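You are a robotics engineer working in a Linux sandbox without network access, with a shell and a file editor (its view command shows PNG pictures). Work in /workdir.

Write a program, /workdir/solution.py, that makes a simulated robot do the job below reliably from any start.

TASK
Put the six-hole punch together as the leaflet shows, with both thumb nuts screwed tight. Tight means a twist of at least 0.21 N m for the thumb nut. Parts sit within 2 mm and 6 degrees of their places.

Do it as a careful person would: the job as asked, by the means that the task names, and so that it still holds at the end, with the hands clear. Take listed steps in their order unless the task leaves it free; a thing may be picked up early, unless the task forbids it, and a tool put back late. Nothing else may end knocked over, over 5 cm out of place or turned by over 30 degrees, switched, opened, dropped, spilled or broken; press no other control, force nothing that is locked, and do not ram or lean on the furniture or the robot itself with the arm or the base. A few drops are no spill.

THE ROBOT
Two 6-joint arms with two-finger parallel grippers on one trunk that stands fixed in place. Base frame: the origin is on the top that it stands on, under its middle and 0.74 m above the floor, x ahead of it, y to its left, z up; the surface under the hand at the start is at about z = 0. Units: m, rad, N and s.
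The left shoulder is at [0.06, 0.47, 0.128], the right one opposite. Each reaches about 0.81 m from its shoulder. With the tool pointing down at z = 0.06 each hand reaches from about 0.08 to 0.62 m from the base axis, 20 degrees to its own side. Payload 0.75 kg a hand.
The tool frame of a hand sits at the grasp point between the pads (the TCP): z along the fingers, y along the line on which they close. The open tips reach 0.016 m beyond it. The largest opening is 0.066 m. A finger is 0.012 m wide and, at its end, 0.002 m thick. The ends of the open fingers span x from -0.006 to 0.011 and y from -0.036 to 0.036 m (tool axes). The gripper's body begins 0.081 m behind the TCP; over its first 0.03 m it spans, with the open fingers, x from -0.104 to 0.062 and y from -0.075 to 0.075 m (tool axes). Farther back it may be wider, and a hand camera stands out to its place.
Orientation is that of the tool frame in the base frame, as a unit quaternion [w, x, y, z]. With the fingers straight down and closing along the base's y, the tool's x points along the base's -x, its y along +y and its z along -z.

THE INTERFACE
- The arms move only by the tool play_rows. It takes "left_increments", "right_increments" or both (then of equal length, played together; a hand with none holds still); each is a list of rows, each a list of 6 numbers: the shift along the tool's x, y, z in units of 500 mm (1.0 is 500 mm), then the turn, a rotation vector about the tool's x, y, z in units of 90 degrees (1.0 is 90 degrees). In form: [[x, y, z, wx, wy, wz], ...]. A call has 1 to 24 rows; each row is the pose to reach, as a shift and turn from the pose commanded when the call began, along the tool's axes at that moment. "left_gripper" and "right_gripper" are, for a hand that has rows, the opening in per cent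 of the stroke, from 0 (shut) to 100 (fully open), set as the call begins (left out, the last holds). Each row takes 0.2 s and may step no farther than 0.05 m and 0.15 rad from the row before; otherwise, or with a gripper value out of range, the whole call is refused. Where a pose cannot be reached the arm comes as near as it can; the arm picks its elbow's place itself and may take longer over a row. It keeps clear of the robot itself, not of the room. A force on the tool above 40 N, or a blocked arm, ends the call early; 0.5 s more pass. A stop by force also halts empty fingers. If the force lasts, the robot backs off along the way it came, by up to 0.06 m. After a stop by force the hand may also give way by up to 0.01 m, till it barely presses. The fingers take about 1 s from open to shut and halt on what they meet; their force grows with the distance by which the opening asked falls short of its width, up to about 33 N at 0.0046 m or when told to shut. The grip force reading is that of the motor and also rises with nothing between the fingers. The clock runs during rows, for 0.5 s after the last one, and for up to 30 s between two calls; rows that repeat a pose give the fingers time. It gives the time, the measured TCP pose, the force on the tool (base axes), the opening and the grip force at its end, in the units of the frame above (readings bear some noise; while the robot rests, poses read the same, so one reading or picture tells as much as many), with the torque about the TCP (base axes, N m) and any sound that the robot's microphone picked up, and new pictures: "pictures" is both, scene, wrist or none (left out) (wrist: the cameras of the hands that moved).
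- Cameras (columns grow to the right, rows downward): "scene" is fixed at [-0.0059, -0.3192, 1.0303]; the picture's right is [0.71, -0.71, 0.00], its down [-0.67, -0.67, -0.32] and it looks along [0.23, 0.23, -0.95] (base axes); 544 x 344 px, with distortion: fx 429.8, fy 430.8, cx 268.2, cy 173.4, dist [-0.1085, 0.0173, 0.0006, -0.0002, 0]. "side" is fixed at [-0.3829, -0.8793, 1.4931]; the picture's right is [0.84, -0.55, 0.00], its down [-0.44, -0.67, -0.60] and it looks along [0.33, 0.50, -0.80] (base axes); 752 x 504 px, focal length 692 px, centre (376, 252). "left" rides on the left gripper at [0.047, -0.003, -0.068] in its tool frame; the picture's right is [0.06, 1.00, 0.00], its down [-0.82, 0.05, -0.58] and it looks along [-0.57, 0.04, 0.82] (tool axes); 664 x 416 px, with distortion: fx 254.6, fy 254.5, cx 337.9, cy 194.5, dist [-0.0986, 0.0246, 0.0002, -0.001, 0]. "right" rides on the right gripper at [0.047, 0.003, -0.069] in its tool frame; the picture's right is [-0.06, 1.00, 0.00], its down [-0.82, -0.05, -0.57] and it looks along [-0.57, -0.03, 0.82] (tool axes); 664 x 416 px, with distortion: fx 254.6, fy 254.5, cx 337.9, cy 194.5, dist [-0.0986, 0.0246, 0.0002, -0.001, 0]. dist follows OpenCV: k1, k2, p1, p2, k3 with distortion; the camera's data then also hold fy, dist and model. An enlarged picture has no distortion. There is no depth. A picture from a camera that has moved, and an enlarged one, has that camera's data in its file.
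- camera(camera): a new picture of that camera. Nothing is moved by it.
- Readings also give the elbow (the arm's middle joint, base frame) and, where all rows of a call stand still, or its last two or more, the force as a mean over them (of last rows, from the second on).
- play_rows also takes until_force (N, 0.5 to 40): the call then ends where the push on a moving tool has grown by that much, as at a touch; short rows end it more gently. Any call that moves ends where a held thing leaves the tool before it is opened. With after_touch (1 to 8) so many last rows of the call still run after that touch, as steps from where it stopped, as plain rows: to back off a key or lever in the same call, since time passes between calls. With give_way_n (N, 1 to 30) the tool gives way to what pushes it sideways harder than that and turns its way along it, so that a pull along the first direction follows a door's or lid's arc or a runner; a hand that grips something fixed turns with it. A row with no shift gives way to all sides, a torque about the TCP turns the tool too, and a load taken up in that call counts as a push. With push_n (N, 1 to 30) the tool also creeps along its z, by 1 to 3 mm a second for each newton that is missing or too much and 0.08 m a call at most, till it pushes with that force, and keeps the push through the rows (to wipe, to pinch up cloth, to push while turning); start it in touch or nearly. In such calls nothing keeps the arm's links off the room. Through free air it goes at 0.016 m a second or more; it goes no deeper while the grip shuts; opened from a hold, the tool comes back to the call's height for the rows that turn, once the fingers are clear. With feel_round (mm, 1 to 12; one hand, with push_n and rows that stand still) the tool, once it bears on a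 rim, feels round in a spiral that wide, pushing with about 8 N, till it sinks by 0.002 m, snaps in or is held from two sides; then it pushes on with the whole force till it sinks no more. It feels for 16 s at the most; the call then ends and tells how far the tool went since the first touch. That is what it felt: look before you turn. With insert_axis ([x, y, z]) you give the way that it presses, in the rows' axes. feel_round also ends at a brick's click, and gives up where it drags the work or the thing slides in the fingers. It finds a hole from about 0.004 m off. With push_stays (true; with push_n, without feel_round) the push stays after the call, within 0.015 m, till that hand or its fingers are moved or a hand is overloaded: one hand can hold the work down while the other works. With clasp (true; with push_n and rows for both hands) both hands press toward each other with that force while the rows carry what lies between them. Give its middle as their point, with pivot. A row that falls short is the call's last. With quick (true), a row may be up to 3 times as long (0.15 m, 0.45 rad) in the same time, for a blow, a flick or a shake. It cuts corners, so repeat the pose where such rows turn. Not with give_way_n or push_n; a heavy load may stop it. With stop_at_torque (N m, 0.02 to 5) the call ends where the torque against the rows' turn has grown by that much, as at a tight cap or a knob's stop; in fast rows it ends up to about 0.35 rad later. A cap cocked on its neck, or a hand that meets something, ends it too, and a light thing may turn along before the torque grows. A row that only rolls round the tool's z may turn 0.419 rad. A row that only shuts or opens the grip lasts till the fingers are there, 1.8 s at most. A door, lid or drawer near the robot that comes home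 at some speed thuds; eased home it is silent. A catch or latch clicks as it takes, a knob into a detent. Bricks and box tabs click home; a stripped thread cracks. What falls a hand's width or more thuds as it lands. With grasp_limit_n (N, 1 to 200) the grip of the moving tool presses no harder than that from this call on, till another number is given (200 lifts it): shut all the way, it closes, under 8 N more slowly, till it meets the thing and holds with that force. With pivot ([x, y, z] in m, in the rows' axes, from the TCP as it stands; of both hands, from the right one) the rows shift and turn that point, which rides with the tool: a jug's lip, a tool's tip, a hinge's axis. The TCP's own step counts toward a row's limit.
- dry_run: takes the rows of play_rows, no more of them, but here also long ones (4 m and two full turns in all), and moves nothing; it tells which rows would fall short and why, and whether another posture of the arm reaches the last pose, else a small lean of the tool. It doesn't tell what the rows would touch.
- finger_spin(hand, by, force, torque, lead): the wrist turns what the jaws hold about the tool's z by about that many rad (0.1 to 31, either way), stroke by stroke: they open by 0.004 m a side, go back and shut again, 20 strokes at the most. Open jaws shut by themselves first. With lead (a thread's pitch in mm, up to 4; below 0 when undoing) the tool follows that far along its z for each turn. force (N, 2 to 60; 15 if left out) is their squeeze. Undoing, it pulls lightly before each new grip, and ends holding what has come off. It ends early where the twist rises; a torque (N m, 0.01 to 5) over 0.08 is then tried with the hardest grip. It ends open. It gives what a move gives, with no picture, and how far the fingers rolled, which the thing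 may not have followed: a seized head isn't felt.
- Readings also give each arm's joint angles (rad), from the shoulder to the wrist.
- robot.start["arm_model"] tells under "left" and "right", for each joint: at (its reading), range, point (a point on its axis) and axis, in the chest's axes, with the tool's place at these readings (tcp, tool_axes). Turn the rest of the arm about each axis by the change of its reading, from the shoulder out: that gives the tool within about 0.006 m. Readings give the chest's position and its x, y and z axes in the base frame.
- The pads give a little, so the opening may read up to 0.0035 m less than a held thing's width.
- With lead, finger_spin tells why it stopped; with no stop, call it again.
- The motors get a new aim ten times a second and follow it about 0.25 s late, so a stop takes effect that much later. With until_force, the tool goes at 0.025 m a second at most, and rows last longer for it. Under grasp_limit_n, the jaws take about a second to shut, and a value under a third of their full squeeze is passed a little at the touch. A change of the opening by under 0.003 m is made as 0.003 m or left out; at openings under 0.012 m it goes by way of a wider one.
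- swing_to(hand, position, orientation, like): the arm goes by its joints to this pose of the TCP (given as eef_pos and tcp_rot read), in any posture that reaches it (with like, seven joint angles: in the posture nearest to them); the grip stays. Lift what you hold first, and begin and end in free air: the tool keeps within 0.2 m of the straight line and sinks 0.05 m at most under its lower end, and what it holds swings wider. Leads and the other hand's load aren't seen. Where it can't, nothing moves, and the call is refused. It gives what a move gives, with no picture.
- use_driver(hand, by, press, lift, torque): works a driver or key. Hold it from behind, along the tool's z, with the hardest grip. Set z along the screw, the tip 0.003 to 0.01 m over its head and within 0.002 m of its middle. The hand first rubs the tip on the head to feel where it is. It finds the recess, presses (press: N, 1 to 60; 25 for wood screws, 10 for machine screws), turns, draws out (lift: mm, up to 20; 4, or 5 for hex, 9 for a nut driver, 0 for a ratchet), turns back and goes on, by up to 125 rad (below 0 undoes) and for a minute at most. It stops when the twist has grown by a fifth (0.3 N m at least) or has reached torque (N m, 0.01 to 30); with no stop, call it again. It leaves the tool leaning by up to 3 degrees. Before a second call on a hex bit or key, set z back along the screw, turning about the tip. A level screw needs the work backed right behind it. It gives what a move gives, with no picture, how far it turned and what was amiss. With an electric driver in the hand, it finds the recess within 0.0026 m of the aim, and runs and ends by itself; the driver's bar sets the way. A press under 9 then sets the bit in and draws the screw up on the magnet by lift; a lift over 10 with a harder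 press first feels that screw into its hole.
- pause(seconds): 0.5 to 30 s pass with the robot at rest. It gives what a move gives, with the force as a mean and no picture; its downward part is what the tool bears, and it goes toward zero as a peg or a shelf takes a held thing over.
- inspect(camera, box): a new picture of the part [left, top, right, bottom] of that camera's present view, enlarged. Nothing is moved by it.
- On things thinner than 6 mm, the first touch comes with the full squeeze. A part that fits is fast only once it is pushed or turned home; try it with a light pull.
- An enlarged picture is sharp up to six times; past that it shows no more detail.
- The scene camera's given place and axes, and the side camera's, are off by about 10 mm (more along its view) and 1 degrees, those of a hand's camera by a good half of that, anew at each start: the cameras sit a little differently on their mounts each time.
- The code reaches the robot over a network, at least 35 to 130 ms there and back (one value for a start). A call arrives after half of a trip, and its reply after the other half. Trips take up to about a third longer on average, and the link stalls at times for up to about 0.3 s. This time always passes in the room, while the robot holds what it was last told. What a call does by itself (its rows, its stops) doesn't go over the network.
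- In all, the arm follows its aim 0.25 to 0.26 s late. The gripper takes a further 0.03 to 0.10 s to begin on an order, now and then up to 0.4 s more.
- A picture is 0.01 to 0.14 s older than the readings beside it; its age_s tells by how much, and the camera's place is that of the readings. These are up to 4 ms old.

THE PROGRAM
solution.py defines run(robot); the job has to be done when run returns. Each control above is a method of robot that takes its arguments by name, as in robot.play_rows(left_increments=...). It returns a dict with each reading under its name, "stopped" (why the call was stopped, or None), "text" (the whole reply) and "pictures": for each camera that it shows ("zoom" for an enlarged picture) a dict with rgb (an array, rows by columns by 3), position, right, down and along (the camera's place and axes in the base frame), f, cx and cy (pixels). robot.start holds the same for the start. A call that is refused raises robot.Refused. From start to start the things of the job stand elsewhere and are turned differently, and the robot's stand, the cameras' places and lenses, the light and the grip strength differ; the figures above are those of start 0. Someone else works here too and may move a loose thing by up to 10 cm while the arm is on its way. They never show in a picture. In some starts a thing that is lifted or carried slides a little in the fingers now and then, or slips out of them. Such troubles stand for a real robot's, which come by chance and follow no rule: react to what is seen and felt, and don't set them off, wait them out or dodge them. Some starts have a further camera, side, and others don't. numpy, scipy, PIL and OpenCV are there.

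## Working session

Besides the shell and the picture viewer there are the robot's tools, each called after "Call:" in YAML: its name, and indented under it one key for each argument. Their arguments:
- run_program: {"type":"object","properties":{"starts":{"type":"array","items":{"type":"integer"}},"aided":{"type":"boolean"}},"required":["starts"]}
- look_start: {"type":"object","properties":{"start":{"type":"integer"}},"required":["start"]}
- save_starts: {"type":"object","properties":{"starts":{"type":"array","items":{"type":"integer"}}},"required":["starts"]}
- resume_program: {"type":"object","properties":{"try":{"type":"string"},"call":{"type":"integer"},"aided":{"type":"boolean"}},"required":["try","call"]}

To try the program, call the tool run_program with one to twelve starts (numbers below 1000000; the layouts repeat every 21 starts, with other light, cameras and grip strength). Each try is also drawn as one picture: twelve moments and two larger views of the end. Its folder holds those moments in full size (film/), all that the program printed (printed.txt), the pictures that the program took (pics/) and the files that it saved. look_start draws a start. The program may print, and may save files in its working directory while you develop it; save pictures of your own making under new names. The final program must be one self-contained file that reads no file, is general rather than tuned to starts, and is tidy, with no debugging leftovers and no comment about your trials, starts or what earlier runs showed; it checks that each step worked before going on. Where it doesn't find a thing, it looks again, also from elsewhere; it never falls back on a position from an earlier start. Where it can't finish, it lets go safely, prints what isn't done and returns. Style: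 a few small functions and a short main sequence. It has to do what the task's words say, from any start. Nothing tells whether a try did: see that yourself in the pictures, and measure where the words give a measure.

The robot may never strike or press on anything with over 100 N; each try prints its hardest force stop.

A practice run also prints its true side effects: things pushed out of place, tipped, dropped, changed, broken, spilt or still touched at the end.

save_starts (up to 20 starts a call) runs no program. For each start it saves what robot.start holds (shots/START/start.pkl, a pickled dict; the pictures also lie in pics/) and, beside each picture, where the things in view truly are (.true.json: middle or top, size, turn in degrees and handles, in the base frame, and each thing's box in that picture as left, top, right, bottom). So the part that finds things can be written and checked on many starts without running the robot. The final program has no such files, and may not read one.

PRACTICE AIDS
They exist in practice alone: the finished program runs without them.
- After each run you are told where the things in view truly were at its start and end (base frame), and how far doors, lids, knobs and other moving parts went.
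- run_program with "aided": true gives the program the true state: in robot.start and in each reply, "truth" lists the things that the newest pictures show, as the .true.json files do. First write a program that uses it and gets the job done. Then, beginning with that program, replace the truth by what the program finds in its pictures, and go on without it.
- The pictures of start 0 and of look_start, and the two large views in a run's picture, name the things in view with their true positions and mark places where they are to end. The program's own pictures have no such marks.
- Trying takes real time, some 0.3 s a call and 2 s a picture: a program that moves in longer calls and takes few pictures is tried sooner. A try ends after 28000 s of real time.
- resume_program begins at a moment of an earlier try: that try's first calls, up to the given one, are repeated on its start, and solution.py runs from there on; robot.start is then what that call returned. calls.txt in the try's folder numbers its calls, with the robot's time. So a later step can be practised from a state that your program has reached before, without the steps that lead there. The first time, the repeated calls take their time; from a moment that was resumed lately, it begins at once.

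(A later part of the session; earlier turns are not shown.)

```bash
cd /workdir; ls runs | tail -13; cat l.sh; for s in 46 57; do echo == $s; grep -n "SETBACK" runs/018_start$s/log.txt; done
```

```text
017_start22
018_start43
018_start44
018_start45
018_start46
018_start48
018_start50
018_start53
018_start54
018_start55
018_start57
018_start58
018_start61
#!/bin/bash
# l.sh run from to : compact log
awk -v a=${2:-90} -v b=${3:-99999} '$1+0>=a && $1+0<=b && $1 ~ /^[0-9]+$/' /workdir/runs/$1/log.txt | grep -v -E ' err |CHECK|merit|spin time' | sed -E 's/ +/ /g;s/\[ /[/g;s/ \]/]/g' | cut -c1-${W:-200}
== 46
237: 398 SETBACK the left arm has no clear way 
277: 460 SETBACK the left arm has no clear way 
389: 607 SETBACK the spring is not where it was 
466: 713 SETBACK no spring is to be seen where a hand can take it 
485: 779 SETBACK no spring is to be seen where a hand can take it 
502: 839 SETBACK no spring is to be seen where a hand can take it 
521: 897 SETBACK no spring is to be seen where a hand can take it 
540: 957 SETBACK no spring is to be seen where a hand can take it 
559:1014 SETBACK no spring is to be seen where a hand can take it 
== 57
60: 149 SETBACK the spacer collar is not where it was 
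275: 488 SETBACK the spring has not stayed in its place 
474: 741 SETBACK the spring does not go in 
561: 859 SETBACK no spring is to be seen where a hand can take it 
580: 918 SETBACK no spring is to be seen where a hand can take it 
599: 977 SETBACK no spring is to be seen where a hand can take it 
618:1035 SETBACK no spring is to be seen where a hand can take it 
637:1094 SETBACK no spring is to be seen where a hand can take it 
656:1153 SETBACK no spring is to be seen where a hand can take it 
```

```bash
cd /workdir; ls -l --time-style=full-iso runs/018_start4{3,6}/ | cut -c30-120 | head -40; W=170 ./l.sh 018_start46 340 720 | head -120
```

```text
7402 1970-01-01 00:00:00.000000000 +0000 calls.txt
4096 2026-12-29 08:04:58.275730101 +0000 film
8371 1970-01-01 00:00:00.000000000 +0000 film.png
2288 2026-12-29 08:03:43.507733459 +0000 fits
3087 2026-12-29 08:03:53.235733022 +0000 log.txt
5979 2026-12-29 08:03:53.235733022 +0000 moves.pkl
6384 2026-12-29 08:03:43.414997530 +0000 pics
  27 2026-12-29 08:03:53.235733022 +0000 printed.txt
4824 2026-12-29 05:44:09.694882680 +0000 solution.py
7118 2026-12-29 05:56:05.984917577 +0000 state_0090.pkl
7118 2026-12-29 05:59:06.735512007 +0000 state_0115.pkl
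7118 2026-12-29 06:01:06.931522085 +0000 state_0136.pkl
7118 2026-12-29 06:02:57.647916269 +0000 state_0157.pkl
7118 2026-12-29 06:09:06.237674204 +0000 state_0201.pkl
7118 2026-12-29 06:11:08.549783597 +0000 state_0219.pkl
7170 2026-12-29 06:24:16.086214615 +0000 state_0297.pkl
7170 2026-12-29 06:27:05.874205738 +0000 state_0321.pkl
7178 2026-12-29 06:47:10.035939747 +0000 state_0403.pkl
7178 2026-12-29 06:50:40.764122402 +0000 state_0426.pkl
7182 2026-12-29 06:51:07.942695855 +0000 state_0429.pkl
7182 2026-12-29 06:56:39.874030392 +0000 state_0455.pkl
7186 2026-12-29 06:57:04.130619234 +0000 state_0458.pkl
7186 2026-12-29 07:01:04.833642006 +0000 state_0479.pkl
7190 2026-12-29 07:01:27.830479683 +0000 state_0482.pkl
7190 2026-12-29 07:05:52.513947785 +0000 state_0505.pkl
7194 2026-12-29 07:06:15.307903541 +0000 state_0508.pkl
7194 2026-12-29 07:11:02.267975641 +0000 state_0533.pkl
7198 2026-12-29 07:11:25.048569437 +0000 state_0536.pkl
7198 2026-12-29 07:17:20.386314201 +0000 state_0571.pkl
7202 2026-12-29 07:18:17.712651858 +0000 state_0575.pkl
7202 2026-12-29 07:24:25.949731854 +0000 state_0605.pkl
7206 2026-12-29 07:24:51.693609883 +0000 state_0608.pkl
7206 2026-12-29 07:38:38.195864416 +0000 state_0650.pkl
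7210 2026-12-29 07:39:02.263828959 +0000 state_0653.pkl
7210 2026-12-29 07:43:42.749620736 +0000 state_0680.pkl
7214 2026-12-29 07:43:59.739444916 +0000 state_0683.pkl
7214 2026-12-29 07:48:41.800782909 +0000 state_0711.pkl
7218 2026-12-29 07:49:13.432963598 +0000 state_0715.pkl
 346 fit foot q 0.91 [-0.06 0.22 0.28 0.13 -0.22 2.69]
 346 fit thumb nut q 0.81 [-0.12 -0.08 -3.06 0.05 2.8 0.]
 346 nut [-126.1 -0.1 46.7 0. -2.8 0.1]
 347 settle 0 [0.16 -0. -0.83] [-2. 1. 1.]
 361 fit foot q 0.91 [-0. 0.08 0.31 0.23 -0.05 -0.71]
 361 fit thumb nut q 0.87 [-0.09 -0.11 -2.26 0.04 3.47 -0.]
 361 nut [-126.1 -0.1 44.5 0. -3.5 0.]
 363 settle 1 [0.38 -0.14 -0.41] [-2. 1. 5.]
 369 ! play_rows stopped in row 5 (right hand): the torque grew by the amount asked; the commanded pose is now the measured one ['stopped in row 5 (right hand): the torqu
 370 stroke True -0.58 26.7 0.09
 373 grip 0 27.0 29.1
 374 twist -0.435 -0.022 0.22 27.0
 375 twist -0.395 -0.023 0.28 27.0
 376 twist -0.355 -0.024 0.23 27.0
 377 twist -0.315 -0.020 0.24 27.0
 378 twist -0.275 -0.021 0.17 27.0
 379 twist -0.235 -0.018 0.18 27.0
 380 twist -0.195 -0.014 0.12 26.7
 381 twist -0.155 -0.009 0.07 26.4
 382 twist -0.115 -0.010 0.05 26.4
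 383 twist -0.075 -0.013 0.12 26.4
 384 twist -0.035 -0.015 0.21 26.4
 385 twist 0.005 -0.031 0.33 26.4
 386 twist 0.045 -0.031 0.33 26.4
 387 twist 0.085 -0.030 0.37 26.4
 388 twist 0.125 -0.034 0.43 26.4
 391 fit foot q 0.91 [-0.09 0.38 -0.09 0.16 0.76 3.09]
 391 fit thumb nut q 0.81 [-0.54 -0.09 0.01 0.2 -0.79 -0.]
 391 nut [-126.5 -0.1 44.5 -0. 0.8 0.2]
 392 grip 36 34.4 0.0
 396 PLAN spring left pick [3.9 148.3 0.5 -150.] pitch 10 to [141. 124. 41. -68.] open 25 0 25s 2
 397 grip 18 18.3 0.0
 398 SETBACK the left arm has no clear way 
 448 hint spring [63.5 0. 41. 180. 0. 0.] 0.0
 448 hint spring [63.5 -0. 44. 180. 0. -0.] 0.0
 448 hint spring [44.5 0. 41. 180. -0. 0.] 0.0
 448 hint spring [44.5 0. 44. 180. 0. -0.] 0.0
 448 hint spring [25.5 0. 41. 180. -0. 0.] 0.0
 448 hint spring [25.5 0. 44. 180. 0. 0.] 0.0
 448 hint spring [-25.5 0. 41. 180. 0. 0.] 0.0
 448 hint spring [-25.5 0. 44. 180. 0. 0.] 0.0
 448 hint spring [-44.5 0. 41. 180. 0. -0.] 0.0
 448 hint spring [-44.5 0. 44. 180. 0. 0.] 0.0
 448 hint spring [-63.5 0. 41. 180. -0. 0.] 0.0
 448 hint spring [-63.5 0. 44. 180. -0. 0.] 0.0
 456 hint spring [63.5 -0. 41. 180. -0. -0.] 0.0
 456 hint spring [63.5 0. 44. 180. -0. -0.] 0.0
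 456 hint spring [44.5 0. 41. 180. -0. -0.] 0.0
 456 hint spring [44.5 0. 44. 180. 0. -0.] 0.0
 456 hint spring [25.5 0. 41. -180. 0. 0.] 0.0
 456 hint spring [25.5 0. 44. 180. -0. 0.] 0.0
 456 hint spring [-25.5 0. 41. 180. 0. 0.] 0.0
 456 hint spring [-25.5 0. 44. 180. -0. 0.] 0.0
 456 hint spring [-44.5 0. 41. 180. 0. 0.] 0.0
 456 hint spring [-44.5 0. 44. 180. 0. 0.] 0.0
 456 hint spring [-63.5 0. 41. 180. 0. 0.] 0.0
 456 hint spring [-63.5 0. 44. 180. 0. -0.] 0.0
 456 foot [132 62 0 82]F100
 456 die plate [132 62 16 -98]F97
 456 guide bar [132 62 30 -98]F85
 456 press bar [427 169 1 -70]78
 456 spacer collar [116 -63 22]F90 [149 187 22]F77
 456 thumb nut [149 187 44]F91 [116 -63 44]F90
 456 spring [4 148 1]92 [268 466 -1]89 [0 214 1]89 [219 181 0]86 [214 369 9]83 [348 300 0]85
 456 pin [255 -346 1]79 [221 -76 0]71 [110 -181 0]70 [409 -120 2]67 [404 -84 2]66 [275 -120 0]63
 456 peg board [227 330 1 -2]69
 456 pin block [218 -212 0 0]97
 456 leaflet [466 -317 1 -1]64
 458 PLAN spring left pick [3.7 148.3 0.9 -165.] pitch 10 to [141. 125. 41. -68.] open 25 0 8s 1
 459 grip 18 18.3 0.0
 460 SETBACK the left arm has no clear way 
 509 hint spring [63.5 0. 41. 180. 0. 0.] 0.0
 509 hint spring [63.5 0. 44. 180. 0. -0.] 0.0
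 509 hint spring [44.5 0. 41. 180. -0. 0.] 0.0
 509 hint spring [44.5 0. 44. 180. -0. 0.] 0.0
 509 hint spring [25.5 0. 41. 180. -0. 0.] 0.0
 509 hint spring [25.5 0. 44. 180. -0. -0.] 0.0
 509 hint spring [-25.5 0. 41. 180. 0. 0.] 0.0
 509 hint spring [-25.5 0. 44. 180. -0. 0.] 0.0
 509 hint spring [-44.5 0. 41. 180. -0. 0.] 0.0
 509 hint spring [-44.5 0. 44. 180. 0. -0.] 0.0
 509 hint spring [-63.5 0. 41. 180. 0. 0.] 0.0
 509 hint spring [-63.5 0. 44. 180. 0. 0.] 0.0
 509 foot [132 62 0 82]F100
 509 die plate [132 62 16 -98]F97
 509 guide bar [132 62 30 -98]F85
 509 press bar [428 169 0 -70]73
 509 spacer collar [116 -63 22]F90 [149 187 22]F77
 509 thumb nut [149 187 44]F91 [116 -63 44]F90
 509 spring [0 214 0]92 [267 467 -1]90 [5 149 3]89 [214 369 11]85 [219 181 0]80 [348 299 -1]76
 509 pin [404 -84 2]74 [255 -346 0]74 [408 -120 3]72 [111 -181 2]70 [221 -75 0]68 [274 -120 1]64
 509 peg board [228 330 0 -2]79
 509 pin block [218 -212 0 0]97
 509 leaflet [466 -317 1 -1]64
 512 PLAN spring left pick [0.4 213.9 -0.4 -120.] pitch 0 to [124. -1. 41. -98.] open 25 0 18s 2
 514 fit spring q 0.8791147 [0.24 0.19 -0.05 0.57 0.56 -0.]
 516 settle 0 [-0.69 -0.2 0.42] [-4. 1. -5.]
 517 grip 0 11.5 28.9
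 522 fit spring q 0.7092342 [0.25 0.01 0.02 0.49 8.76 0.]
 522 fit guide bar q 0.96 [0.7 0.75 0.43 1.41 -0.33 -0.27]
 528 settle 4 [-0.2 0.25 0.08] [10. 2. -1.]
 530 fit spring q 0.7529101 [1. 0.06 -0.11 1.59 -34.36 -0.]
 530 at [0.2 0.1 10.4 -0.1 20. -1.7] [-0.2, -0.5, -0.1]
 531 grip 18 18.0 0.2
 533 fit spring q 0.83579576 [-0.01 0.27 -1.31 15.92 1.78 -0.]
 534 ROW
 536 side view left
 536 fit guide bar q 0.88 [-0.14 -0.42 0.42 0.2 0.34 -0.24]
 536 side spring 0.89
 538 PLAN spring left pick [267.3 466.7 -0.6 -30.] pitch 0 to [127. 17. 41. -98.] open 25 0 4s 1
 541 fit spring q 0.8474144 [0.72 -0.6 -0.08 0.12 -0.14 0.]
 543 settle 0 [0.05 0.38 0.17] [0. -5. -0.]
 544 grip 0 11.8 28.5
 548 fit spring q 0.6564884 [0.17 0.03 -0.04 1.17 3.48 0.]
 548 fit guide bar q 0.9 [-0.07 -0.38 0.72 -0.6 -0.16 1.56]
 552 settle 2 [0.28 -0.34 0.08] [5. 0. -5.]
 555 fit spring q 0.7577958 [0.06 0.22 -0.04 2.14 -13.33 0.]
 555 at [0.3 1.1 13.2 -0.3 8.8 1.9] [-0.1, -1.6, 0.7]
 558 fit spring q 0.755172 [-0.12 0.01 -0.07 0.57 12.85 -0.]
 558 at [-0.3 0.4 12.7 -0.2 -7. 0.5] [-1.1, 2.4, 0.3]
```

```bash
cd /workdir; sed -i "s/ err |CHECK|merit|spin time/ err |CHECK|merit|spin time| hint /" l.sh; W=190 ./l.sh 018_start46 560 790 | grep -v -E "settle|grip| at |side " | head -80
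```

```text
 562 fit spring q 0.6672292 [-0.11 -0.16 -0.04 0.7 9.8 -0.]
 562 fit guide bar q 0.92 [-0.01 0.19 0.79 1.14 0.28 -0.98]
 568 fit spring q 0.74302745 [0.23 0.15 -0.06 1.52 -20.04 0.]
 571 fit spring q 0.8429549 [-0.31 0.43 0. 14.81 11.21 0.]
 572 ROW
 574 fit guide bar q 0.89 [-0.06 0.18 0.49 0.77 -1.17 -0.36]
 576 PLAN spring left pick [4.7 148.7 2.6 -90.] pitch 0 to [130. 36. 41. -98.] open 25 0 6s 1
 578 fit spring q 0.9043244 [0.88 -0.58 0.02 0.36 0.28 0.]
 586 fit spring q 0.59445834 [0.46 0.04 -0.03 0.22 13.21 0.]
 586 fit guide bar q 0.94 [0.01 0.16 0.53 1.59 -0.2 -0.09]
 594 fit spring q 0.69255906 [0.87 0.13 -0.06 1.63 -10.65 -0.]
 597 fit spring q 0.8259879 [-0.5 0.32 -0.52 21.5 -2.1 0.]
 598 ROW
 600 fit guide bar q 0.87 [0.02 -0.42 0.77 0.51 -1.82 -1.65]
 602 PLAN spring left pick [214.3 369.3 11.4 -135.] pitch 10 to [141. 124. 41. -68.] open 25 0 4s 1
 605 fit spring q 3.803616e-06 [-0.59 0.93 -0.35 2.37 -4.13 -0.]
 607 SETBACK the spring is not where it was 
 666 foot [133 62 0 82]F100
 666 die plate [133 62 16 -98]F97
 666 guide bar [133 62 30 -98]F85
 666 press bar [427 169 2 -70]74
 666 spacer collar [116 -63 22]F90 [149 187 22]F77
 666 thumb nut [149 187 44]F91 [116 -63 44]F90
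 666 spring [124 -1 41]F92 [127 18 41]F90 [129 37 41]F89 [219 181 1]91 [348 300 1]90 [183 302 12]L48
 666 pin [255 -346 0]77 [111 -181 1]71 [222 -76 1]70 [404 -84 2]67 [409 -120 2]66 [274 -120 -2]64
 666 peg board [228 330 -1 -2]69
 666 pin block [219 -212 0 0]97
 666 leaflet [466 -317 1 -1]64
 668 PLAN spring left pick [219. 181. 0.6 -75.] pitch 10 to [141. 125. 41. -68.] open 25 0 5s 1
 670 fit spring q 0.86863625 [0.33 -0.01 -0.04 0.32 -0.03 -0.]
 677 fit spring q 0.8192397 [0.4 -0. -0.03 -0.43 -17.88 -0.]
 677 fit guide bar q 0.91 [0.44 0.31 0.31 1.92 -1.81 -0.97]
 681 fit spring q 0.851468 [-0.05 0.07 0.01 2.24 10.42 -0.]
 684 fit spring q 0.8379476 [-0.6 -0.1 -0.38 12.76 14.11 -0.]
 685 ROW
 687 fit guide bar q 0.85 [-0.34 0.13 0.66 1.6 0.49 0.09]
 689 PLAN spring left pick [347.8 300. 0.8 -15.] pitch 0 to [139. 106. 41. -98.] open 25 0 3s 1
 692 fit spring q 0.8400496 [0.29 0.01 -0.08 -0.35 0.02 0.]
 700 fit spring q 0.60354257 [-0.21 0.07 -0.01 -0.11 37.42 0.]
 700 fit guide bar q 0.92 [-0.22 0.03 0.34 1.22 -0.73 2.29]
 706 fit spring q 0.7701175 [0.23 0.13 -0.05 2.1 -4. -0.]
 709 fit spring q 0.83176625 [-0.45 0.13 0.42 27.7 -13.39 0.]
 710 ROW
 712 fit guide bar q 0.83 [-0.45 0.58 1.16 0.75 0.51 -1.37]
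 713 PLAN spring None
 713 PLAN spring None
 713 SETBACK no spring is to be seen where a hand can take it 
 778 foot [132 63 0 82]F100
 778 die plate [132 63 16 -98]F97
 778 guide bar [132 63 30 -98]F85
 778 press bar [428 169 0 -71]73
 778 spacer collar [115 -62 22]F90 [149 188 22]F77
 778 thumb nut [149 188 44]F91 [115 -62 44]F90
 778 spring [123 0 41]F92 [126 19 41]F90 [128 37 41]F89 [140 126 41]F91 [138 107 41]F90 [184 302 13]L40
 778 pin [255 -346 0]80 [110 -181 1]72 [410 -120 0]69 [405 -83 0]68 [221 -75 1]62 [274 -120 0]70
 778 peg board [228 330 0 -2]68
 778 pin block [219 -212 1 0]97
 778 leaflet [466 -317 1 -1]64
 779 PLAN spring None
 779 PLAN spring None
 779 SETBACK no spring is to be seen where a hand can take it 
```

```bash
cd /workdir; W=190 ./l.sh 018_start57 90 920 | grep -E "PLAN|SETBACK| spring \[| pin \[|board|block" | head -80; cat dev/off.py; cat dev/wrap.py | head -120
```

```text
 97 spring [205 324 1]94 [334 231 -1]94 [266 302 1]94 [94 -13 1]87 [245 218 6]77 [174 285 6]L54
 97 pin [95 -306 0]78 [239 -468 1]76 [339 -293 0]76 [399 -180 0]68 [402 -281 2]64 [390 -214 0]62
 97 peg board
 97 pin block [223 -312 0 0]97
 100 PLAN die plate right pick [289.5 -51.5 12.2 90.3] pitch 0 to [206. -42. 16. 90.] open 42 0 13s 2
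 124 PLAN spacer collar right pick [355.1 -254.9 1.9 45.] pitch 0 to [205. -168. 22. 60.] open 34 0 2s 1
 145 PLAN spacer collar left pick [-35.7 266. 3.1 -120.] pitch 0 to [206. 84. 22. -75.] open 34 0 9s 2
 149 SETBACK the spacer collar is not where it was 
 206 spring [205 324 0]93 [266 302 0]93 [334 231 -1]90 [94 -12 2]87 [245 218 2]75 [175 285 5]L59
 206 pin [239 -468 -1]73 [339 -293 0]72 [95 -305 1]72 [399 -180 1]64 [390 -213 1]63 [402 -281 1]62
 206 peg board
 206 pin block [223 -312 0 0]97
 208 PLAN spacer collar left pick [14.9 263. 1. -150.] pitch 0 to [206. 84. 22. -105.] open 34 0 2s 1
 234 PLAN guide bar right pick [347.3 -51.4 12.2 90.3] pitch 10 to [206. -41. 30. 90.] open 42 0 13s 2
 259 PLAN thumb nut right pick [88.6 -186.3 -0.2 105.] pitch 0 to [206. -168. 51. 45.] open 40 0 4s 1
 357 PLAN thumb nut left pick [374.2 174. 1.1 -60.] pitch 0 to [206. 84. 51. -75.] open 40 0 14s 2
 462 PLAN spring None
 463 PLAN spring left pick [205.4 323.9 -0.2 -45.] pitch 10 to [206. 22. 41. -60.] open 25 0 4s 1
 488 SETBACK the spring has not stayed in its place 
 551 spring [334 230 0]92 [266 302 1]89 [94 -13 1]87 [245 218 11]87 [206 22 42]76 [176 286 8]L58
 551 pin [95 -305 2]79 [239 -468 0]78 [340 -293 -1]75 [400 -180 1]71 [390 -213 1]69 [402 -282 0]66
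 551 peg board [213 207 0 1]76
 551 pin block [223 -312 0 0]97
 555 PLAN spring None
 558 PLAN spring left pick [333.7 230.5 0.1 -15.] pitch 0 to [206. 3. 41. -90.] open 25 0 31s 3
 584 PLAN spring None
 585 PLAN spring left pick [266.4 301.6 1.1 -45.] pitch 0 to [206. -16. 41. -90.] open 25 0 4s 1
 612 PLAN spring None
 615 PLAN spring right pick [94.5 -12.7 1.1 -30.] pitch 10 to [206. -106. 41. 60.] open 20 0 33s 3
 741 SETBACK the spring does not go in 
 791 spring [206 2 41]F92 [206 -16 41]F89 [206 22 41]F76 [245 218 10]87 [96 -12 1]82 [174 286 4]L64
 791 pin [239 -468 0]79 [95 -305 1]77 [340 -293 0]72 [399 -180 2]71 [390 -213 1]67 [402 -281 1]65
 791 peg board [213 207 0 1]77
 791 pin block [223 -312 0 0]97
 792 PLAN spring None
 793 PLAN spring left pick [244.6 217.9 10.1 -75.] pitch 10 to [206. -106. 41. 60.] open 25 0 3s 1
 820 PLAN spring None
 823 PLAN spring right pick [96.1 -11.5 1. -30.] pitch 10 to [206. -86. 41. 75.] open 25 0 21s 3
 859 PLAN spring None
 859 PLAN spring None
 859 SETBACK no spring is to be seen where a hand can take it 
 917 spring [206 2 41]F92 [206 -17 41]F89 [206 21 41]F76 [206 -106 41]F87 [206 -87 41]F82 [176 286 7]L52
 917 pin [95 -306 1]75 [403 -282 -1]70 [390 -214 1]70 [239 -468 0]70 [399 -180 1]70 [339 -293 0]68
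 917 peg board
 917 pin block [223 -312 0 0]96
 918 PLAN spring None
 918 PLAN spring None
 918 SETBACK no spring is to be seen where a hand can take it 
# offline helpers; exec after solution.py (dev build)
import glob,json
def mkpic(d,b):
    p=Picture.__new__(Picture);p.__dict__.update(d);p.rgb=cv2.imdecode(d['png'],1);p.arm=b.arms[d['side']=='right'];return p
class R0:
    start=pickle.load(open('/workdir/shots/0/start.pkl','rb'))
def bench_of(s,robot=None):
    b=Bench(robot or R0());restore(b,s);return b
def load_survey(run):
    d=pickle.load(open(f'/workdir/runs/{run}/survey.pkl','rb'));b=bench_of(d['state']);return b,[[mkpic(p,b) for p in l] for l in d['pics']]
def load_fit(f):
    d=pickle.load(open(f,'rb'));b=bench_of(d['state']);return b,[mkpic(p,b) for p in d['pics']],b.things[d['thing']],d
def detected(run):
    f=f'/workdir/runs/{run}/detected.pkl'
    if not os.path.exists(f):
        b,(fi,cl,wi)=load_survey(run);b.calibrate(fi,cl,wi);b.find_parts(wi);pickle.dump(state(b),open(f,'wb'))
    return pickle.load(open(f,'rb'))


# ================================================================ DEV WRAPPER
import pickle, time, traceback, os, sys
np.set_printoptions(precision=2, suppress=True, linewidth=200)
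CALLS, PICS, FITS = [0], [], []
def note(*a):
    with open('log.txt', 'a') as f: print('%4d' % CALLS[0], *[round(float(x), 2) if isinstance(x, float) else x for x in a], file=f)
def xyy(T): return np.r_[T[:3, 3], np.degrees(np.arctan2(T[1, 0], T[0, 0])), T[2, :2] * 1000].round(1)
def tw6(T): return (untwist(T) * [1, 1, 1, 1e3, 1e3, 1e3]).round(2)
class Spy:
    def __init__(s, robot): s.__dict__['r'] = robot; s.__dict__['last'] = None
    def __getattr__(s, k):
        v = getattr(s.r, k)
        if k in ('start', 'Refused'): return v
        def call(**a):
            CALLS[0] += 1; r = v(**a)
            if 'time' in r: s.__dict__['last'] = r
            extra = [l for l in r['text'].split('\n') if l.strip() and not l.startswith(('left', 'right', 'chest', 'time', 'stops so far')) and 'joints allow' not in l]
            if 'truth' in r:
                with open('truth.pkl', 'ab') as f: pickle.dump((CALLS[0], r['truth']), f)
            if k == 'dry_run' and 'short' in r['text']: note('  dry', r['text'][:200])
            if k not in ('camera', 'inspect', 'dry_run') and (extra or r.get('stopped')): note('  !', k, r.get('stopped'), str(extra)[:420])
            return r
        return call
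_pinit = Picture.__init__
def _pi(s, data, arm):
    _pinit(s, data, arm); s.call = CALLS[0]
Picture.__init__ = _pi
def draw(pic, model, T, hidden_by=None, im=None):
    im = pic.rgb[:, :, ::-1].copy() if im is None else im
    free = pic.mask((hidden_by or Picture.fingers)(pic)); e = Edges(pic, model, T, free)
    for c in cv2.findContours(free, cv2.RETR_LIST, cv2.CHAIN_APPROX_SIMPLE)[0]: cv2.polylines(im, [c], True, (255, 255, 0))
    if len(e.uv):
        o, f = e.offsets(pic.linear(), round(2 * np.median(e.tolerance))); o = o / e.tolerance
        for a, oo, ff in zip(e.uv, o, f): cv2.circle(im, tuple(np.rint(a * 8).astype(int)), 10, (0, 255, 0) if ff and abs(oo) < 1 else (0, 0, 255), -1, cv2.LINE_AA, 3)
    return im
KINDS = {k.name: k for k in list(globals().values()) if isinstance(k, Kind)}
def state(b): return dict(arms=[{k: v for k, v in a.__dict__.items() if k not in ('robot', 'lens')} | dict(lens_={k: v for k, v in a.lens.__dict__.items() if k not in ('arm', 'rgb')}) for a in b.arms], things=[(t.kind.name, {k: v for k, v in t.__dict__.items() if k != 'kind'}) for t in b.things], call=CALLS[0])
def restore(b, s):
    for a, d in zip(b.arms, s['arms']): a.__dict__.update(d); a.lens.__dict__.update(d.get('lens_', {}))
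    b.things = []
    for n, d in s['things']: t = Thing(KINDS[n], None); t.__dict__.update(d); t.checked = d.get('checked', d.get('tight')); b.things.append(t)
def picdata(p): return {k: v for k, v in p.__dict__.items() if k not in ('arm', 'rgb')} | dict(side=p.arm.side, png=cv2.imencode('.png', p.rgb)[1])
def wrap(owner, name):
    def deco(f):
        old = owner[name] if isinstance(owner, dict) else getattr(owner, name)
        def new(*a, **k): return f(old, *a, **k)
        owner.__setitem__(name, new) if isinstance(owner, dict) else setattr(owner, name, new)
    return deco
G = globals(); LASTFIT = []
@wrap(G, 'fit')
def _(old, pictures, model, guess, cov, hidden_by=Picture.fingers, **k):
    LASTFIT[:] = model, hidden_by
    return old(pictures, model, guess, cov, hidden_by, **k)
@wrap(Bench, 'measure')
def _(old, b, picture, thing, cov, *a, **k):
    pictures = [picture]; f = old(b, picture, thing, cov, *a, **k); n = '%04d_%s' % (pictures[0].call, thing.kind.name.split()[0])
    note('  fit', thing.kind.name, 'q', f.quality, tw6(inv(thing.pose) @ f.pose)); os.makedirs('fits', exist_ok=True)
    cv2.imwrite('fits/%s.jpg' % n, draw(pictures[0], SPRING.edges, f.pose) if thing.kind is SPRING else draw(pictures[0], LASTFIT[0], f.pose, LASTFIT[1]), [1, 93])
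    pickle.dump(dict(state=state(b), pics=[picdata(p) for p in pictures], thing=b.things.index(thing), cov=cov, k=k, held=a[0] if a else None, pose=f.pose, quality=f.quality), open('fits/%s.pkl' % n, 'wb'))
    return f
@wrap(Bench, 'calibrate')
def _(old, b, *P):
    pickle.dump(dict(state=state(b), pics=[[picdata(p) for p in l] for l in P]), open('survey.pkl', 'wb')); t = time.time(); old(b, *P)
    for a in b.arms: note('cal', a.side, a.errors * np.where(ERROR_SIGMAS < 1, 1000, 1), round(time.time() - t))
@wrap(Bench, 'find_parts')
def _(old, b, *a, **k):
    old(b, *a, **k)
    for kn in KINDS: note(' ', kn, *[str(xyy(t.pose)[:3 if t.kind.round else 4].round().astype(int)) + 'L' * bool(not t.upright) + 'T' * bool(t.leaning) + 'F' * bool(t.fitted) + '%d' % (100 * t.quality) for t in b.things if t.kind.name == kn])
@wrap(Arm, 'settle')
def _(old, a, T, tol, point=PINCH, hovering=False):
    c = CALLS[0]; r = old(a, T, tol, point, hovering); N = a.tool(a.q)
    if hovering: N = a.tool(a.dipped(apply(N, point)[2] - apply(T, point)[2]))
    note('  settle', CALLS[0] - c, apply(N, point) - apply(T, point), tw6(N @ inv(T))[3:].round()); return r
@wrap(Arm, 'play')
def _(old, a, commands, opening=None, step=40, **k):
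    q0, c0 = a.q, a.command
    try: return old(a, commands, opening, step, **k)
    finally:
        with open('moves.pkl', 'ab') as f: pickle.dump((CALLS[0], a.side, q0, c0, [q for x, y in zip([c0, *commands], commands) for q in between(x, y, step)], a.q, a.opening, a.robot.last['time']), f)
@wrap(Arm, 'grip')
def _(old, a, o, **k):
    r = old(a, o, **k); note('  grip', o, a.opening, a.robot.last[a.side + '_gripper_force']); return r
@wrap(G, 'fit_part')
def _(old, b, step, *a):
    checkpoint(b)
    if STOP and STOP(b, step): raise SystemExit
    return old(b, step, *a)
@wrap(G, 'make_plan')
def _(old, b, part, *a):
    t = time.time(); c = CALLS[0]; p = old(b, part, *a)
    if p: note('PLAN', part.kind.name, p.arm.side, 'pick', xyy(p.pick)[:4], 'pitch', round(np.degrees(np.arcsin(-p.grasp[0, 2]))), 'to', xyy(p.target)[:4].round(), 'open', p.opening, p.aside, '%.0fs' % (time.time() - t), CALLS[0] - c)
    else: note('PLAN', part.kind.name, None)
    return p
@wrap(G, 'check_row')
def _(old, b, *a):
    checkpoint(b); note('ROW'); return old(b, *a)
@wrap(Bench, 'side_view')
def _(old, b, *a):
    p = old(b, *a); note('  side view', p.arm.side); return p
@wrap(G, 'tighten')
def _(old, b, *a):
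    checkpoint(b); note('TIGHTEN'); return old(b, *a)
def key(r): return '%.2f_%.4f_%.4f' % (r['time'], r['left_eef_pos'][0], r['right_eef_pos'][0])
def checkpoint(b):
    os.makedirs('/workdir/states', exist_ok=True); r = b.arms[0].robot.pause(seconds=.5)
    for a in b.arms: a.read(r)
    pickle.dump(state(b), open('/workdir/states/%s.pkl' % key(r), 'wb')); pickle.dump(state(b), open('state_%04d.pkl' % CALLS[0], 'wb')); note('CHECKPOINT', r['time'])
@wrap(Bench, 'start')
def _(old, b, **k):
    r = b.arms[0].robot
    if r.start['time'] == 0: return old(b, **k)
    num = lambda k: np.array([float(x) for x in k.replace('.pkl', '').split('_')]) * [.01, 1, 1]
    s = pickle.load(open('/workdir/states/' + min(os.listdir('/workdir/states'), key=lambda f: norm(num(f) - num(key(r.start)))), 'rb')); restore(b, s); CALLS[0] = s['call']
@wrap(Arm, '__init__')
def _(old, a, robot, side):
    if robot.start['time'] and side not in robot.start.get('pictures', {}):
        robot.start.setdefault('pictures', {})[side] = pickle.load(open('/workdir/shots/0/start.pkl', 'rb'))['pictures'][side]
    old(a, robot, side)
```

```bash
cd /workdir; ls runs/018_start46/fits | sed -n '/^060/p'; ls runs/018_start46/pics | sed -n '/^06[01]/p;/^60[0-9]/p;/^61[0-9]/p' | head -20; ls runs/018_start57/pics | tail -8;  sed -n 1,92p src/c_parts.py
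```

```text
0600_guide.jpg
0600_guide.pkl
0605_spring.jpg
0605_spring.pkl
061_zoom.json
061_zoom.png
601_left.json
601_left.png
602_zoom.json
602_zoom.png
609_zoom.json
609_zoom.png
612_zoom.json
612_zoom.png
615_left.json
615_left.png
616_zoom.json
616_zoom.png
994_zoom.json
994_zoom.png
995_zoom.json
995_zoom.png
998_zoom.json
998_zoom.png
999_zoom.json
999_zoom.png
# ---------------------------------------------------------------- the gripper

# Convex pieces that cover one finger in the pictures; in the tool frame, y counted outward from its pad.
FINGER_PARTS = [np.array([[6.5, -.7, 17], [-3, -.7, 17], [10.5, 4, 13], [14.5, 14, -8], [14.5, -.5, -8],
                          [-17, 2, -22], [-17, 20, -22]]),
                np.array([[14.5, 14, -8], [14.5, 0, -8], [-17, 2, -22], [-22, 0, -60], [24, 30, -50],
                          [24, 45, -40], [16, 45, -22], [0, 45, -62], [-15, 60, -55]])]
PINCH = np.array([2, 0, 11])
SIGHT_LINE = np.linspace([14, 0, -10, 3], [38, 0, -52, 3], 8)  # balls between the camera and the pinch


def finger_edges(opening):
    edges = []
    for a, b in (((5, 0, 16.1), (-1, -.1, 16)), ((-2.63, .22, 13), (-14.5, 3.55, -20)),
                 ((13.12, 12.59, -8), (9.17, 3.62, 12))):
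        a, b = a + Y * opening / 2, b + Y * opening / 2
        edges += [line(a, b, COOL / 2 - LIGHT, 20), line(b * [1, -1, 1], a * [1, -1, 1], COOL / 2 - LIGHT, 20)]
    return np.vstack(edges)


def gripper_balls(opening):
    """Rows of [centre, radius] that cover the fingers, the camera, the body and the wrist."""
    balls = []
    for back in (0, 3, 7, 12, 18, 25, 33, 42, 52, 63, 75):
        front, rear = 8.4 + .2 * back, min(-4, -1 - .38 * back)
        balls += [(x, side * (opening / 2 + y), 16 - back, .04 * back) for x in np.linspace(rear, front, 3)
                  for y in np.linspace(0, 2 + .44 * back, 2 + back // 20) for side in (1, -1)]
    balls += [(x, y, z, 8) for x, z in ((57, -63), (44, -72), (64, -74)) for y in (-16, 0, 16)]
    balls += [(x, y, -89, 10) for x in np.linspace(-98, 56, 12) for y in np.linspace(-69, 69, 11)]
    balls += [(x, y, -112, 15) for x, y in product((-92, -55, -18, 16, 50), (-63, -21, 21, 63))]
    return np.array(balls + [(0, 0, z, 55) for z in (-150, -200)])


# ---------------------------------------------------------------- the things

STUDS, POSTS = (-126, 126), (-83, 83)
PUNCHES = (-63.5, -44.5, -25.5, 25.5, 44.5, 63.5)
BOARD_SPOTS = list(product((0, 50), (-45, 0, 45)))
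LEAN = turn(Y, np.radians(-60))


@dataclass(eq=False)
class Solid:
    """A box, or with a radius a cylinder, that stands upright in its frame."""
    frame: np.ndarray
    half: np.ndarray
    radius: float = 0

    @cached_property
    def bounds(self):
        return self.corners().min(0), self.corners().max(0)

    def moved(self, T):
        return Solid(T @ self.frame, self.half, self.radius)

    def distance(self, points):
        beyond = abs(apply(inv(self.frame), points)) - self.half
        across = norm(np.maximum(beyond[..., :2], 0), axis=-1) + np.minimum(beyond[..., :2].max(-1), 0) - self.radius
        return np.hypot(np.maximum(across, 0), np.maximum(beyond[..., 2], 0)) + np.minimum(np.maximum(across, beyond[..., 2]), 0)

    def corners(self):
        rim = (arc(0 * Z, self.radius, ANY, 16)[:, :2] if self.radius else
               self.half[:2] * list(product(np.linspace(-1, 1, 2 + int(self.half[0] / 10)), (-1, 1))))
        return apply(self.frame, [(*xy, z) for xy in rim for z in (-self.half[2], self.half[2])])


def box(length, width, bottom, top, x=0):
    return Solid(shift(x, 0, (bottom + top) / 2), np.array([length, width, top - bottom]) / 2)


def cylinder(radius, bottom, top, x=0, y=0):
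    return Solid(shift(x, y, (bottom + top) / 2), Z * (top - bottom) / 2, radius)


@dataclass(eq=False)
class Kind:
    """A sort of thing. Its frame lies in the middle of its underside, x along a bar and z along a round part."""
    name: str
    solids: list
    edges: callable
    likeness: callable
    spot: tuple      # length, width and height of what shows from above; a round spot has no length
    grip: tuple = ()  # width between the pads, and height of the pinch

    @property
    def round(self):
        return self.spot[0] == 0


def grey(cool, green, light):
    return ramp(cool, .15, .3) * ramp(cool, .85, .65)
```

```bash
cd /workdir; sed -n 126,206p src/c_parts.py
```

```text
    return np.vstack([head_edges(eye), tube(eye, 2.6, 0, np.clip(shank, 0, 20), ANY, (shank > 0, False)),
                      tube(eye, 4, 23, max(shoulder, 23), ANY, (False, False))])


def post_edges(eye, x):
    return np.vstack([tube(eye - X * x, 4, 20, 55, ANY, (False, False)), arc(Z * 59, 2.8, ANY, 12)]) + x * np.eye(9)[0]


FOOT = Kind("foot", [box(310, 86, 0, 16), *(cylinder(4, 16, 58, x) for x in STUDS)],
            lambda eye: np.vstack([block(eye, 309, 85, 2.4, 16, COOL), block(eye, 145, 9, 16.9, 16.9, -LIGHT)]),
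            grey, (310, 86, 16))
DIE = Kind("die plate", [box(284, 30, 0, 6)],
           lambda eye: np.vstack([block(eye, 284, 30.1, 6, 6, (COOL + LIGHT) / 2), holes(STUDS, 6, 4.2, 14), holes(PUNCHES, 6, 2.6)]),
           grey, (284, 30, 14), (30, 5.5))
GUIDE = Kind("guide bar", [box(284, 30, 0, 14), *(cylinder(4, 14, 59, x) for x in POSTS)],
             lambda eye: np.vstack([block(eye, 284, 29.8, .1, 13.9, COOL, True), holes(STUDS, 14, 4.4, 14), holes(PUNCHES, 11, 3),
                                    *(arc([x, 0, 14], 7.05, ANY, 12) for x in PUNCHES), *(post_edges(eye, x) for x in POSTS)]),
             lambda cool, green, light: ramp(cool, .65, .9), (284, 30, 20), (30, 6.5))
PRESS = Kind("press bar", [box(190, 26, 0, 12), cylinder(20, 12, 35)],
             lambda eye: np.vstack([block(eye, 190, 25.8, .2, 11.8, RED), holes(POSTS, 12, 4.5, 14)]),
             red, (190, 26, 18), (40, 26))
COLLAR = Kind("spacer collar", [cylinder(11, 0, 8)], lambda eye: ring(eye, 4.4, 11, 0, 8), steel, (0, 22, 8), (22, 6.5))
NUT = Kind("thumb nut", [cylinder(14, 0, 15)], lambda eye: ring(eye, 4.35, 13.6, 5, 15),
           lambda cool, green, light: ramp(cool, -.2, -.4) * ramp(green, -.05, .05), (0, 28, 12), (28, 11))
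SPRING = Kind("spring", [cylinder(6.5, 0, 20)], lambda eye: tube(eye, 6.21, .7, 19.3, GREEN),
              lambda cool, green, light: ramp(green, .1, .25) * ramp(cool, -.2, 0), (0, 14, 10), (13, 13))
PIN = Kind("pin", [cylinder(7, 30, 40), cylinder(2.6, 0, 30)], pin_edges, steel, (0, 13, 40), (14, 35))
PEG_BOARD = Kind("peg board", [box(150, 140, 0, 6), box(95, 140, 0, 10, 27.5), cylinder(3.5, 0, 12, -51, -35),
                               *(cylinder(3.5, 0, 17, *spot) for spot in BOARD_SPOTS)],
                 lambda eye: block(eye, 150, 140, 6, 8, LIGHT), pale_wood, (150, 140, 8))
PIN_BLOCK = Kind("pin block", [box(150, 140, 0, 6), box(95, 140, 0, 22, 27.5), cylinder(3.5, 0, 12, -51, 35)],
                 lambda eye: np.vstack([block(eye - X * 27.5, 95, 140, 22, 22, LIGHT) + 27.5 * np.eye(9)[0],
                                        *(arc([*spot, 22], 3.2, -LIGHT, 10) for spot in BOARD_SPOTS)]),
                 pale_wood, (150, 140, 14))


def leaflet_edges(eye):
    """The dark panel with the view from above, and the red bar in it."""
    edges = np.vstack([block(eye, 50, 183, 0, 0, -LIGHT), block(eye, 15, 112, 0, 0, RED)])
    return np.c_[apply(LEAN @ shift(52.5), edges[:, :3]) - X * 26, apply(LEAN, edges[:, 3:6]), edges[:, 6:]]


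LEAFLET = Kind("leaflet", [box(400, 424, -200, 1, 200).moved(shift(-26, 101) @ LEAN)], leaflet_edges,
               red, (112, 16, 45))

ROBOT_BODY = [cylinder(52, 0, 42), cylinder(47, 0, 75), cylinder(32, 0, 120), cylinder(18, 0, 900),
              *(cylinder(radius, 0, top, 60, y) for y in (470, -470) for radius, top in ((110, 10), (82, 48), (78, 170))),
              *(box(160, 110, 0, 75, -40).moved(shift(y=y)) for y in (470, -470))]


@dataclass(eq=False)
class Thing:
    kind: Kind
    pose: np.ndarray
    quality: float = 1
    fitted: bool = False
    checked: bool = False  # a nut has proved tight, or a spring or a pin has been seen in its seat from the side

    @property
    def upright(self):
        return self.pose[2, 2] > .7

    @property
    def leaning(self):
        return self.kind.round and self.upright and self.pose[2, 2] < .995

    @property
    def middle(self):
        return apply(self.pose, Z * self.kind.solids[0].bounds[1][2] / 2)

    def solids(self):
        return [solid.moved(self.pose) for solid in self.kind.solids]

    def corners(self):
        return np.vstack([solid.corners() for solid in self.solids()])

    def balls(self, tool):
        """Its corners as balls that ride with a tool."""
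        points = apply(inv(tool), self.corners())
        return np.c_[points, np.zeros(len(points))]
```

```bash
cd /workdir; ls runs/018_start46/pics | grep png | sort -n | awk -F_ '$1>=595 && $1<=622' | tr '\n' ' '; grep -n -E "^ *(59[89]|60[0-9]|61[0-9])\b" runs/018_start46/calls.txt | cut -c1-90 | head -30;  ls runs/018_start57/pics | grep png | sort -n | awk -F_ '$1>=855 && $1<=925' | tr '\n' ' '
```

```text
595_zoom.png 601_left.png 602_zoom.png 609_zoom.png 612_zoom.png 615_left.png 616_zoom.png 598:598 1215.9 s pause
599:599 1219.9 s play_rows
600:600 1220.0 s inspect
601:601 1221.3 s pause
602:602 1222.1 s dry_run
603:603 1225.5 s play_rows
604:604 1226.4 s swing_to
605:605 1226.5 s inspect
606:606 1228.3 s play_rows
607:607 1231.2 s play_rows
608:608 1234.2 s play_rows
609:609 1234.4 s inspect
610:610 1239.9 s play_rows
611:611 1242.2 s play_rows
612:612 1242.3 s inspect
613:613 1245.6 s play_rows
614:614 1245.7 s inspect
615:615 1251.3 s play_rows
616:616 1254.7 s play_rows
617:617 1254.8 s inspect
618:618 1255.0 s inspect
619:619 1258.0 s play_rows
855_zoom.png 863_left.png 864_zoom.png 873_zoom.png 876_zoom.png 880_zoom.png 886_zoom.png 894_right.png 895_zoom.png 901_zoom.png 904_zoom.png 907_right.png 908_zoom.png 914_zoom.png 917_zoom.png 920_zoom.png 924_zoom.png 
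```

```bash
cd /workdir; ls runs/018_start46/pics | grep png | sort -n | tail -14 | tr '\n' ' '; echo; ls runs/018_start57/pics | grep png | sort -n | tail -20 | tr '\n' ' '; ls runs/018_start57/film; cat m.py
```

```text
1056_zoom.png 1058_zoom.png 1059_zoom.png 1061_zoom.png 1062_zoom.png 1064_zoom.png 1065_zoom.png 1067_zoom.png 1068_zoom.png 1070_zoom.png 1071_zoom.png 1074_zoom.png 1076_zoom.png 1078_zoom.png 
1186_zoom.png 1188_zoom.png 1189_zoom.png 1192_zoom.png 1193_zoom.png 1195_zoom.png 1196_zoom.png 1198_zoom.png 1199_zoom.png 1201_zoom.png 1202_zoom.png 1204_zoom.png 1205_zoom.png 1207_zoom.png 1208_zoom.png 1210_zoom.png 1211_zoom.png 1214_zoom.png 1216_zoom.png 1219_zoom.png 00_0s.png
01_55s.png
02_107s.png
03_211s.png
04_333s.png
05_526s.png
06_805s.png
07_995s.png
08_1247s.png
09_1539s.png
10_1895s.png
11_2305s.png
#!/usr/bin/env python3
# montage: m.py cols scale files...
import sys,cv2,numpy as np,os
cols,k=int(sys.argv[1]),float(sys.argv[2]);F=[f for f in sys.argv[3:] if os.path.exists(f) or print("missing",f)];w,h=int(664*k),int(416*k);ims=[]
for f in F:
    im=cv2.resize(cv2.imread(f),(w,h),interpolation=cv2.INTER_AREA if k<1 else cv2.INTER_CUBIC)
    p=f.split('/');cv2.putText(im,(p[1][4:].replace('start','') if len(p)>2 else '')+' '+os.path.basename(f)[:-4],(3,12),0,.45,(0,255,255),1,cv2.LINE_AA);ims.append(im)
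ims+=[np.zeros((h,w,3),np.uint8)]*(-len(ims)%cols)
cv2.imwrite('/workdir/v/a.png',np.vstack([np.hstack(ims[i:i+cols]) for i in range(0,len(ims),cols)]))
```

```bash
cd /workdir; ls runs/018_start46/pics | grep png | sort -n | tail -42 | head -16| tr '\n' ' '; ls runs/018_start57/pics | grep png | sort -n | tail -42 | head -16 | tr '\n' ' '; A=$(ls runs/018_start46/pics/*.png | sort -t/ -k4 -n | tail -34 | head -4); B=$(ls runs/018_start57/pics/*.png | sort -t/ -k4 -n | tail -34 | head -4); ./m.py 3 .8 runs/018_start46/fits/0605_spring.jpg $A $B
```

```text
1005_zoom.png 1007_zoom.png 1008_zoom.png 1011_zoom.png 1012_zoom.png 1015_zoom.png 1017_zoom.png 1020_zoom.png 1023_zoom.png 1025_zoom.png 1028_zoom.png 1030_zoom.png 1031_zoom.png 1033_zoom.png 1034_zoom.png 1036_zoom.png 1145_zoom.png 1147_zoom.png 1148_zoom.png 1150_zoom.png 1151_zoom.png 1154_zoom.png 1157_zoom.png 1159_zoom.png 1162_zoom.png 1164_zoom.png 1166_zoom.png 1169_zoom.png 1170_zoom.png 1173_zoom.png 1174_zoom.png 1176_zoom.png 
```

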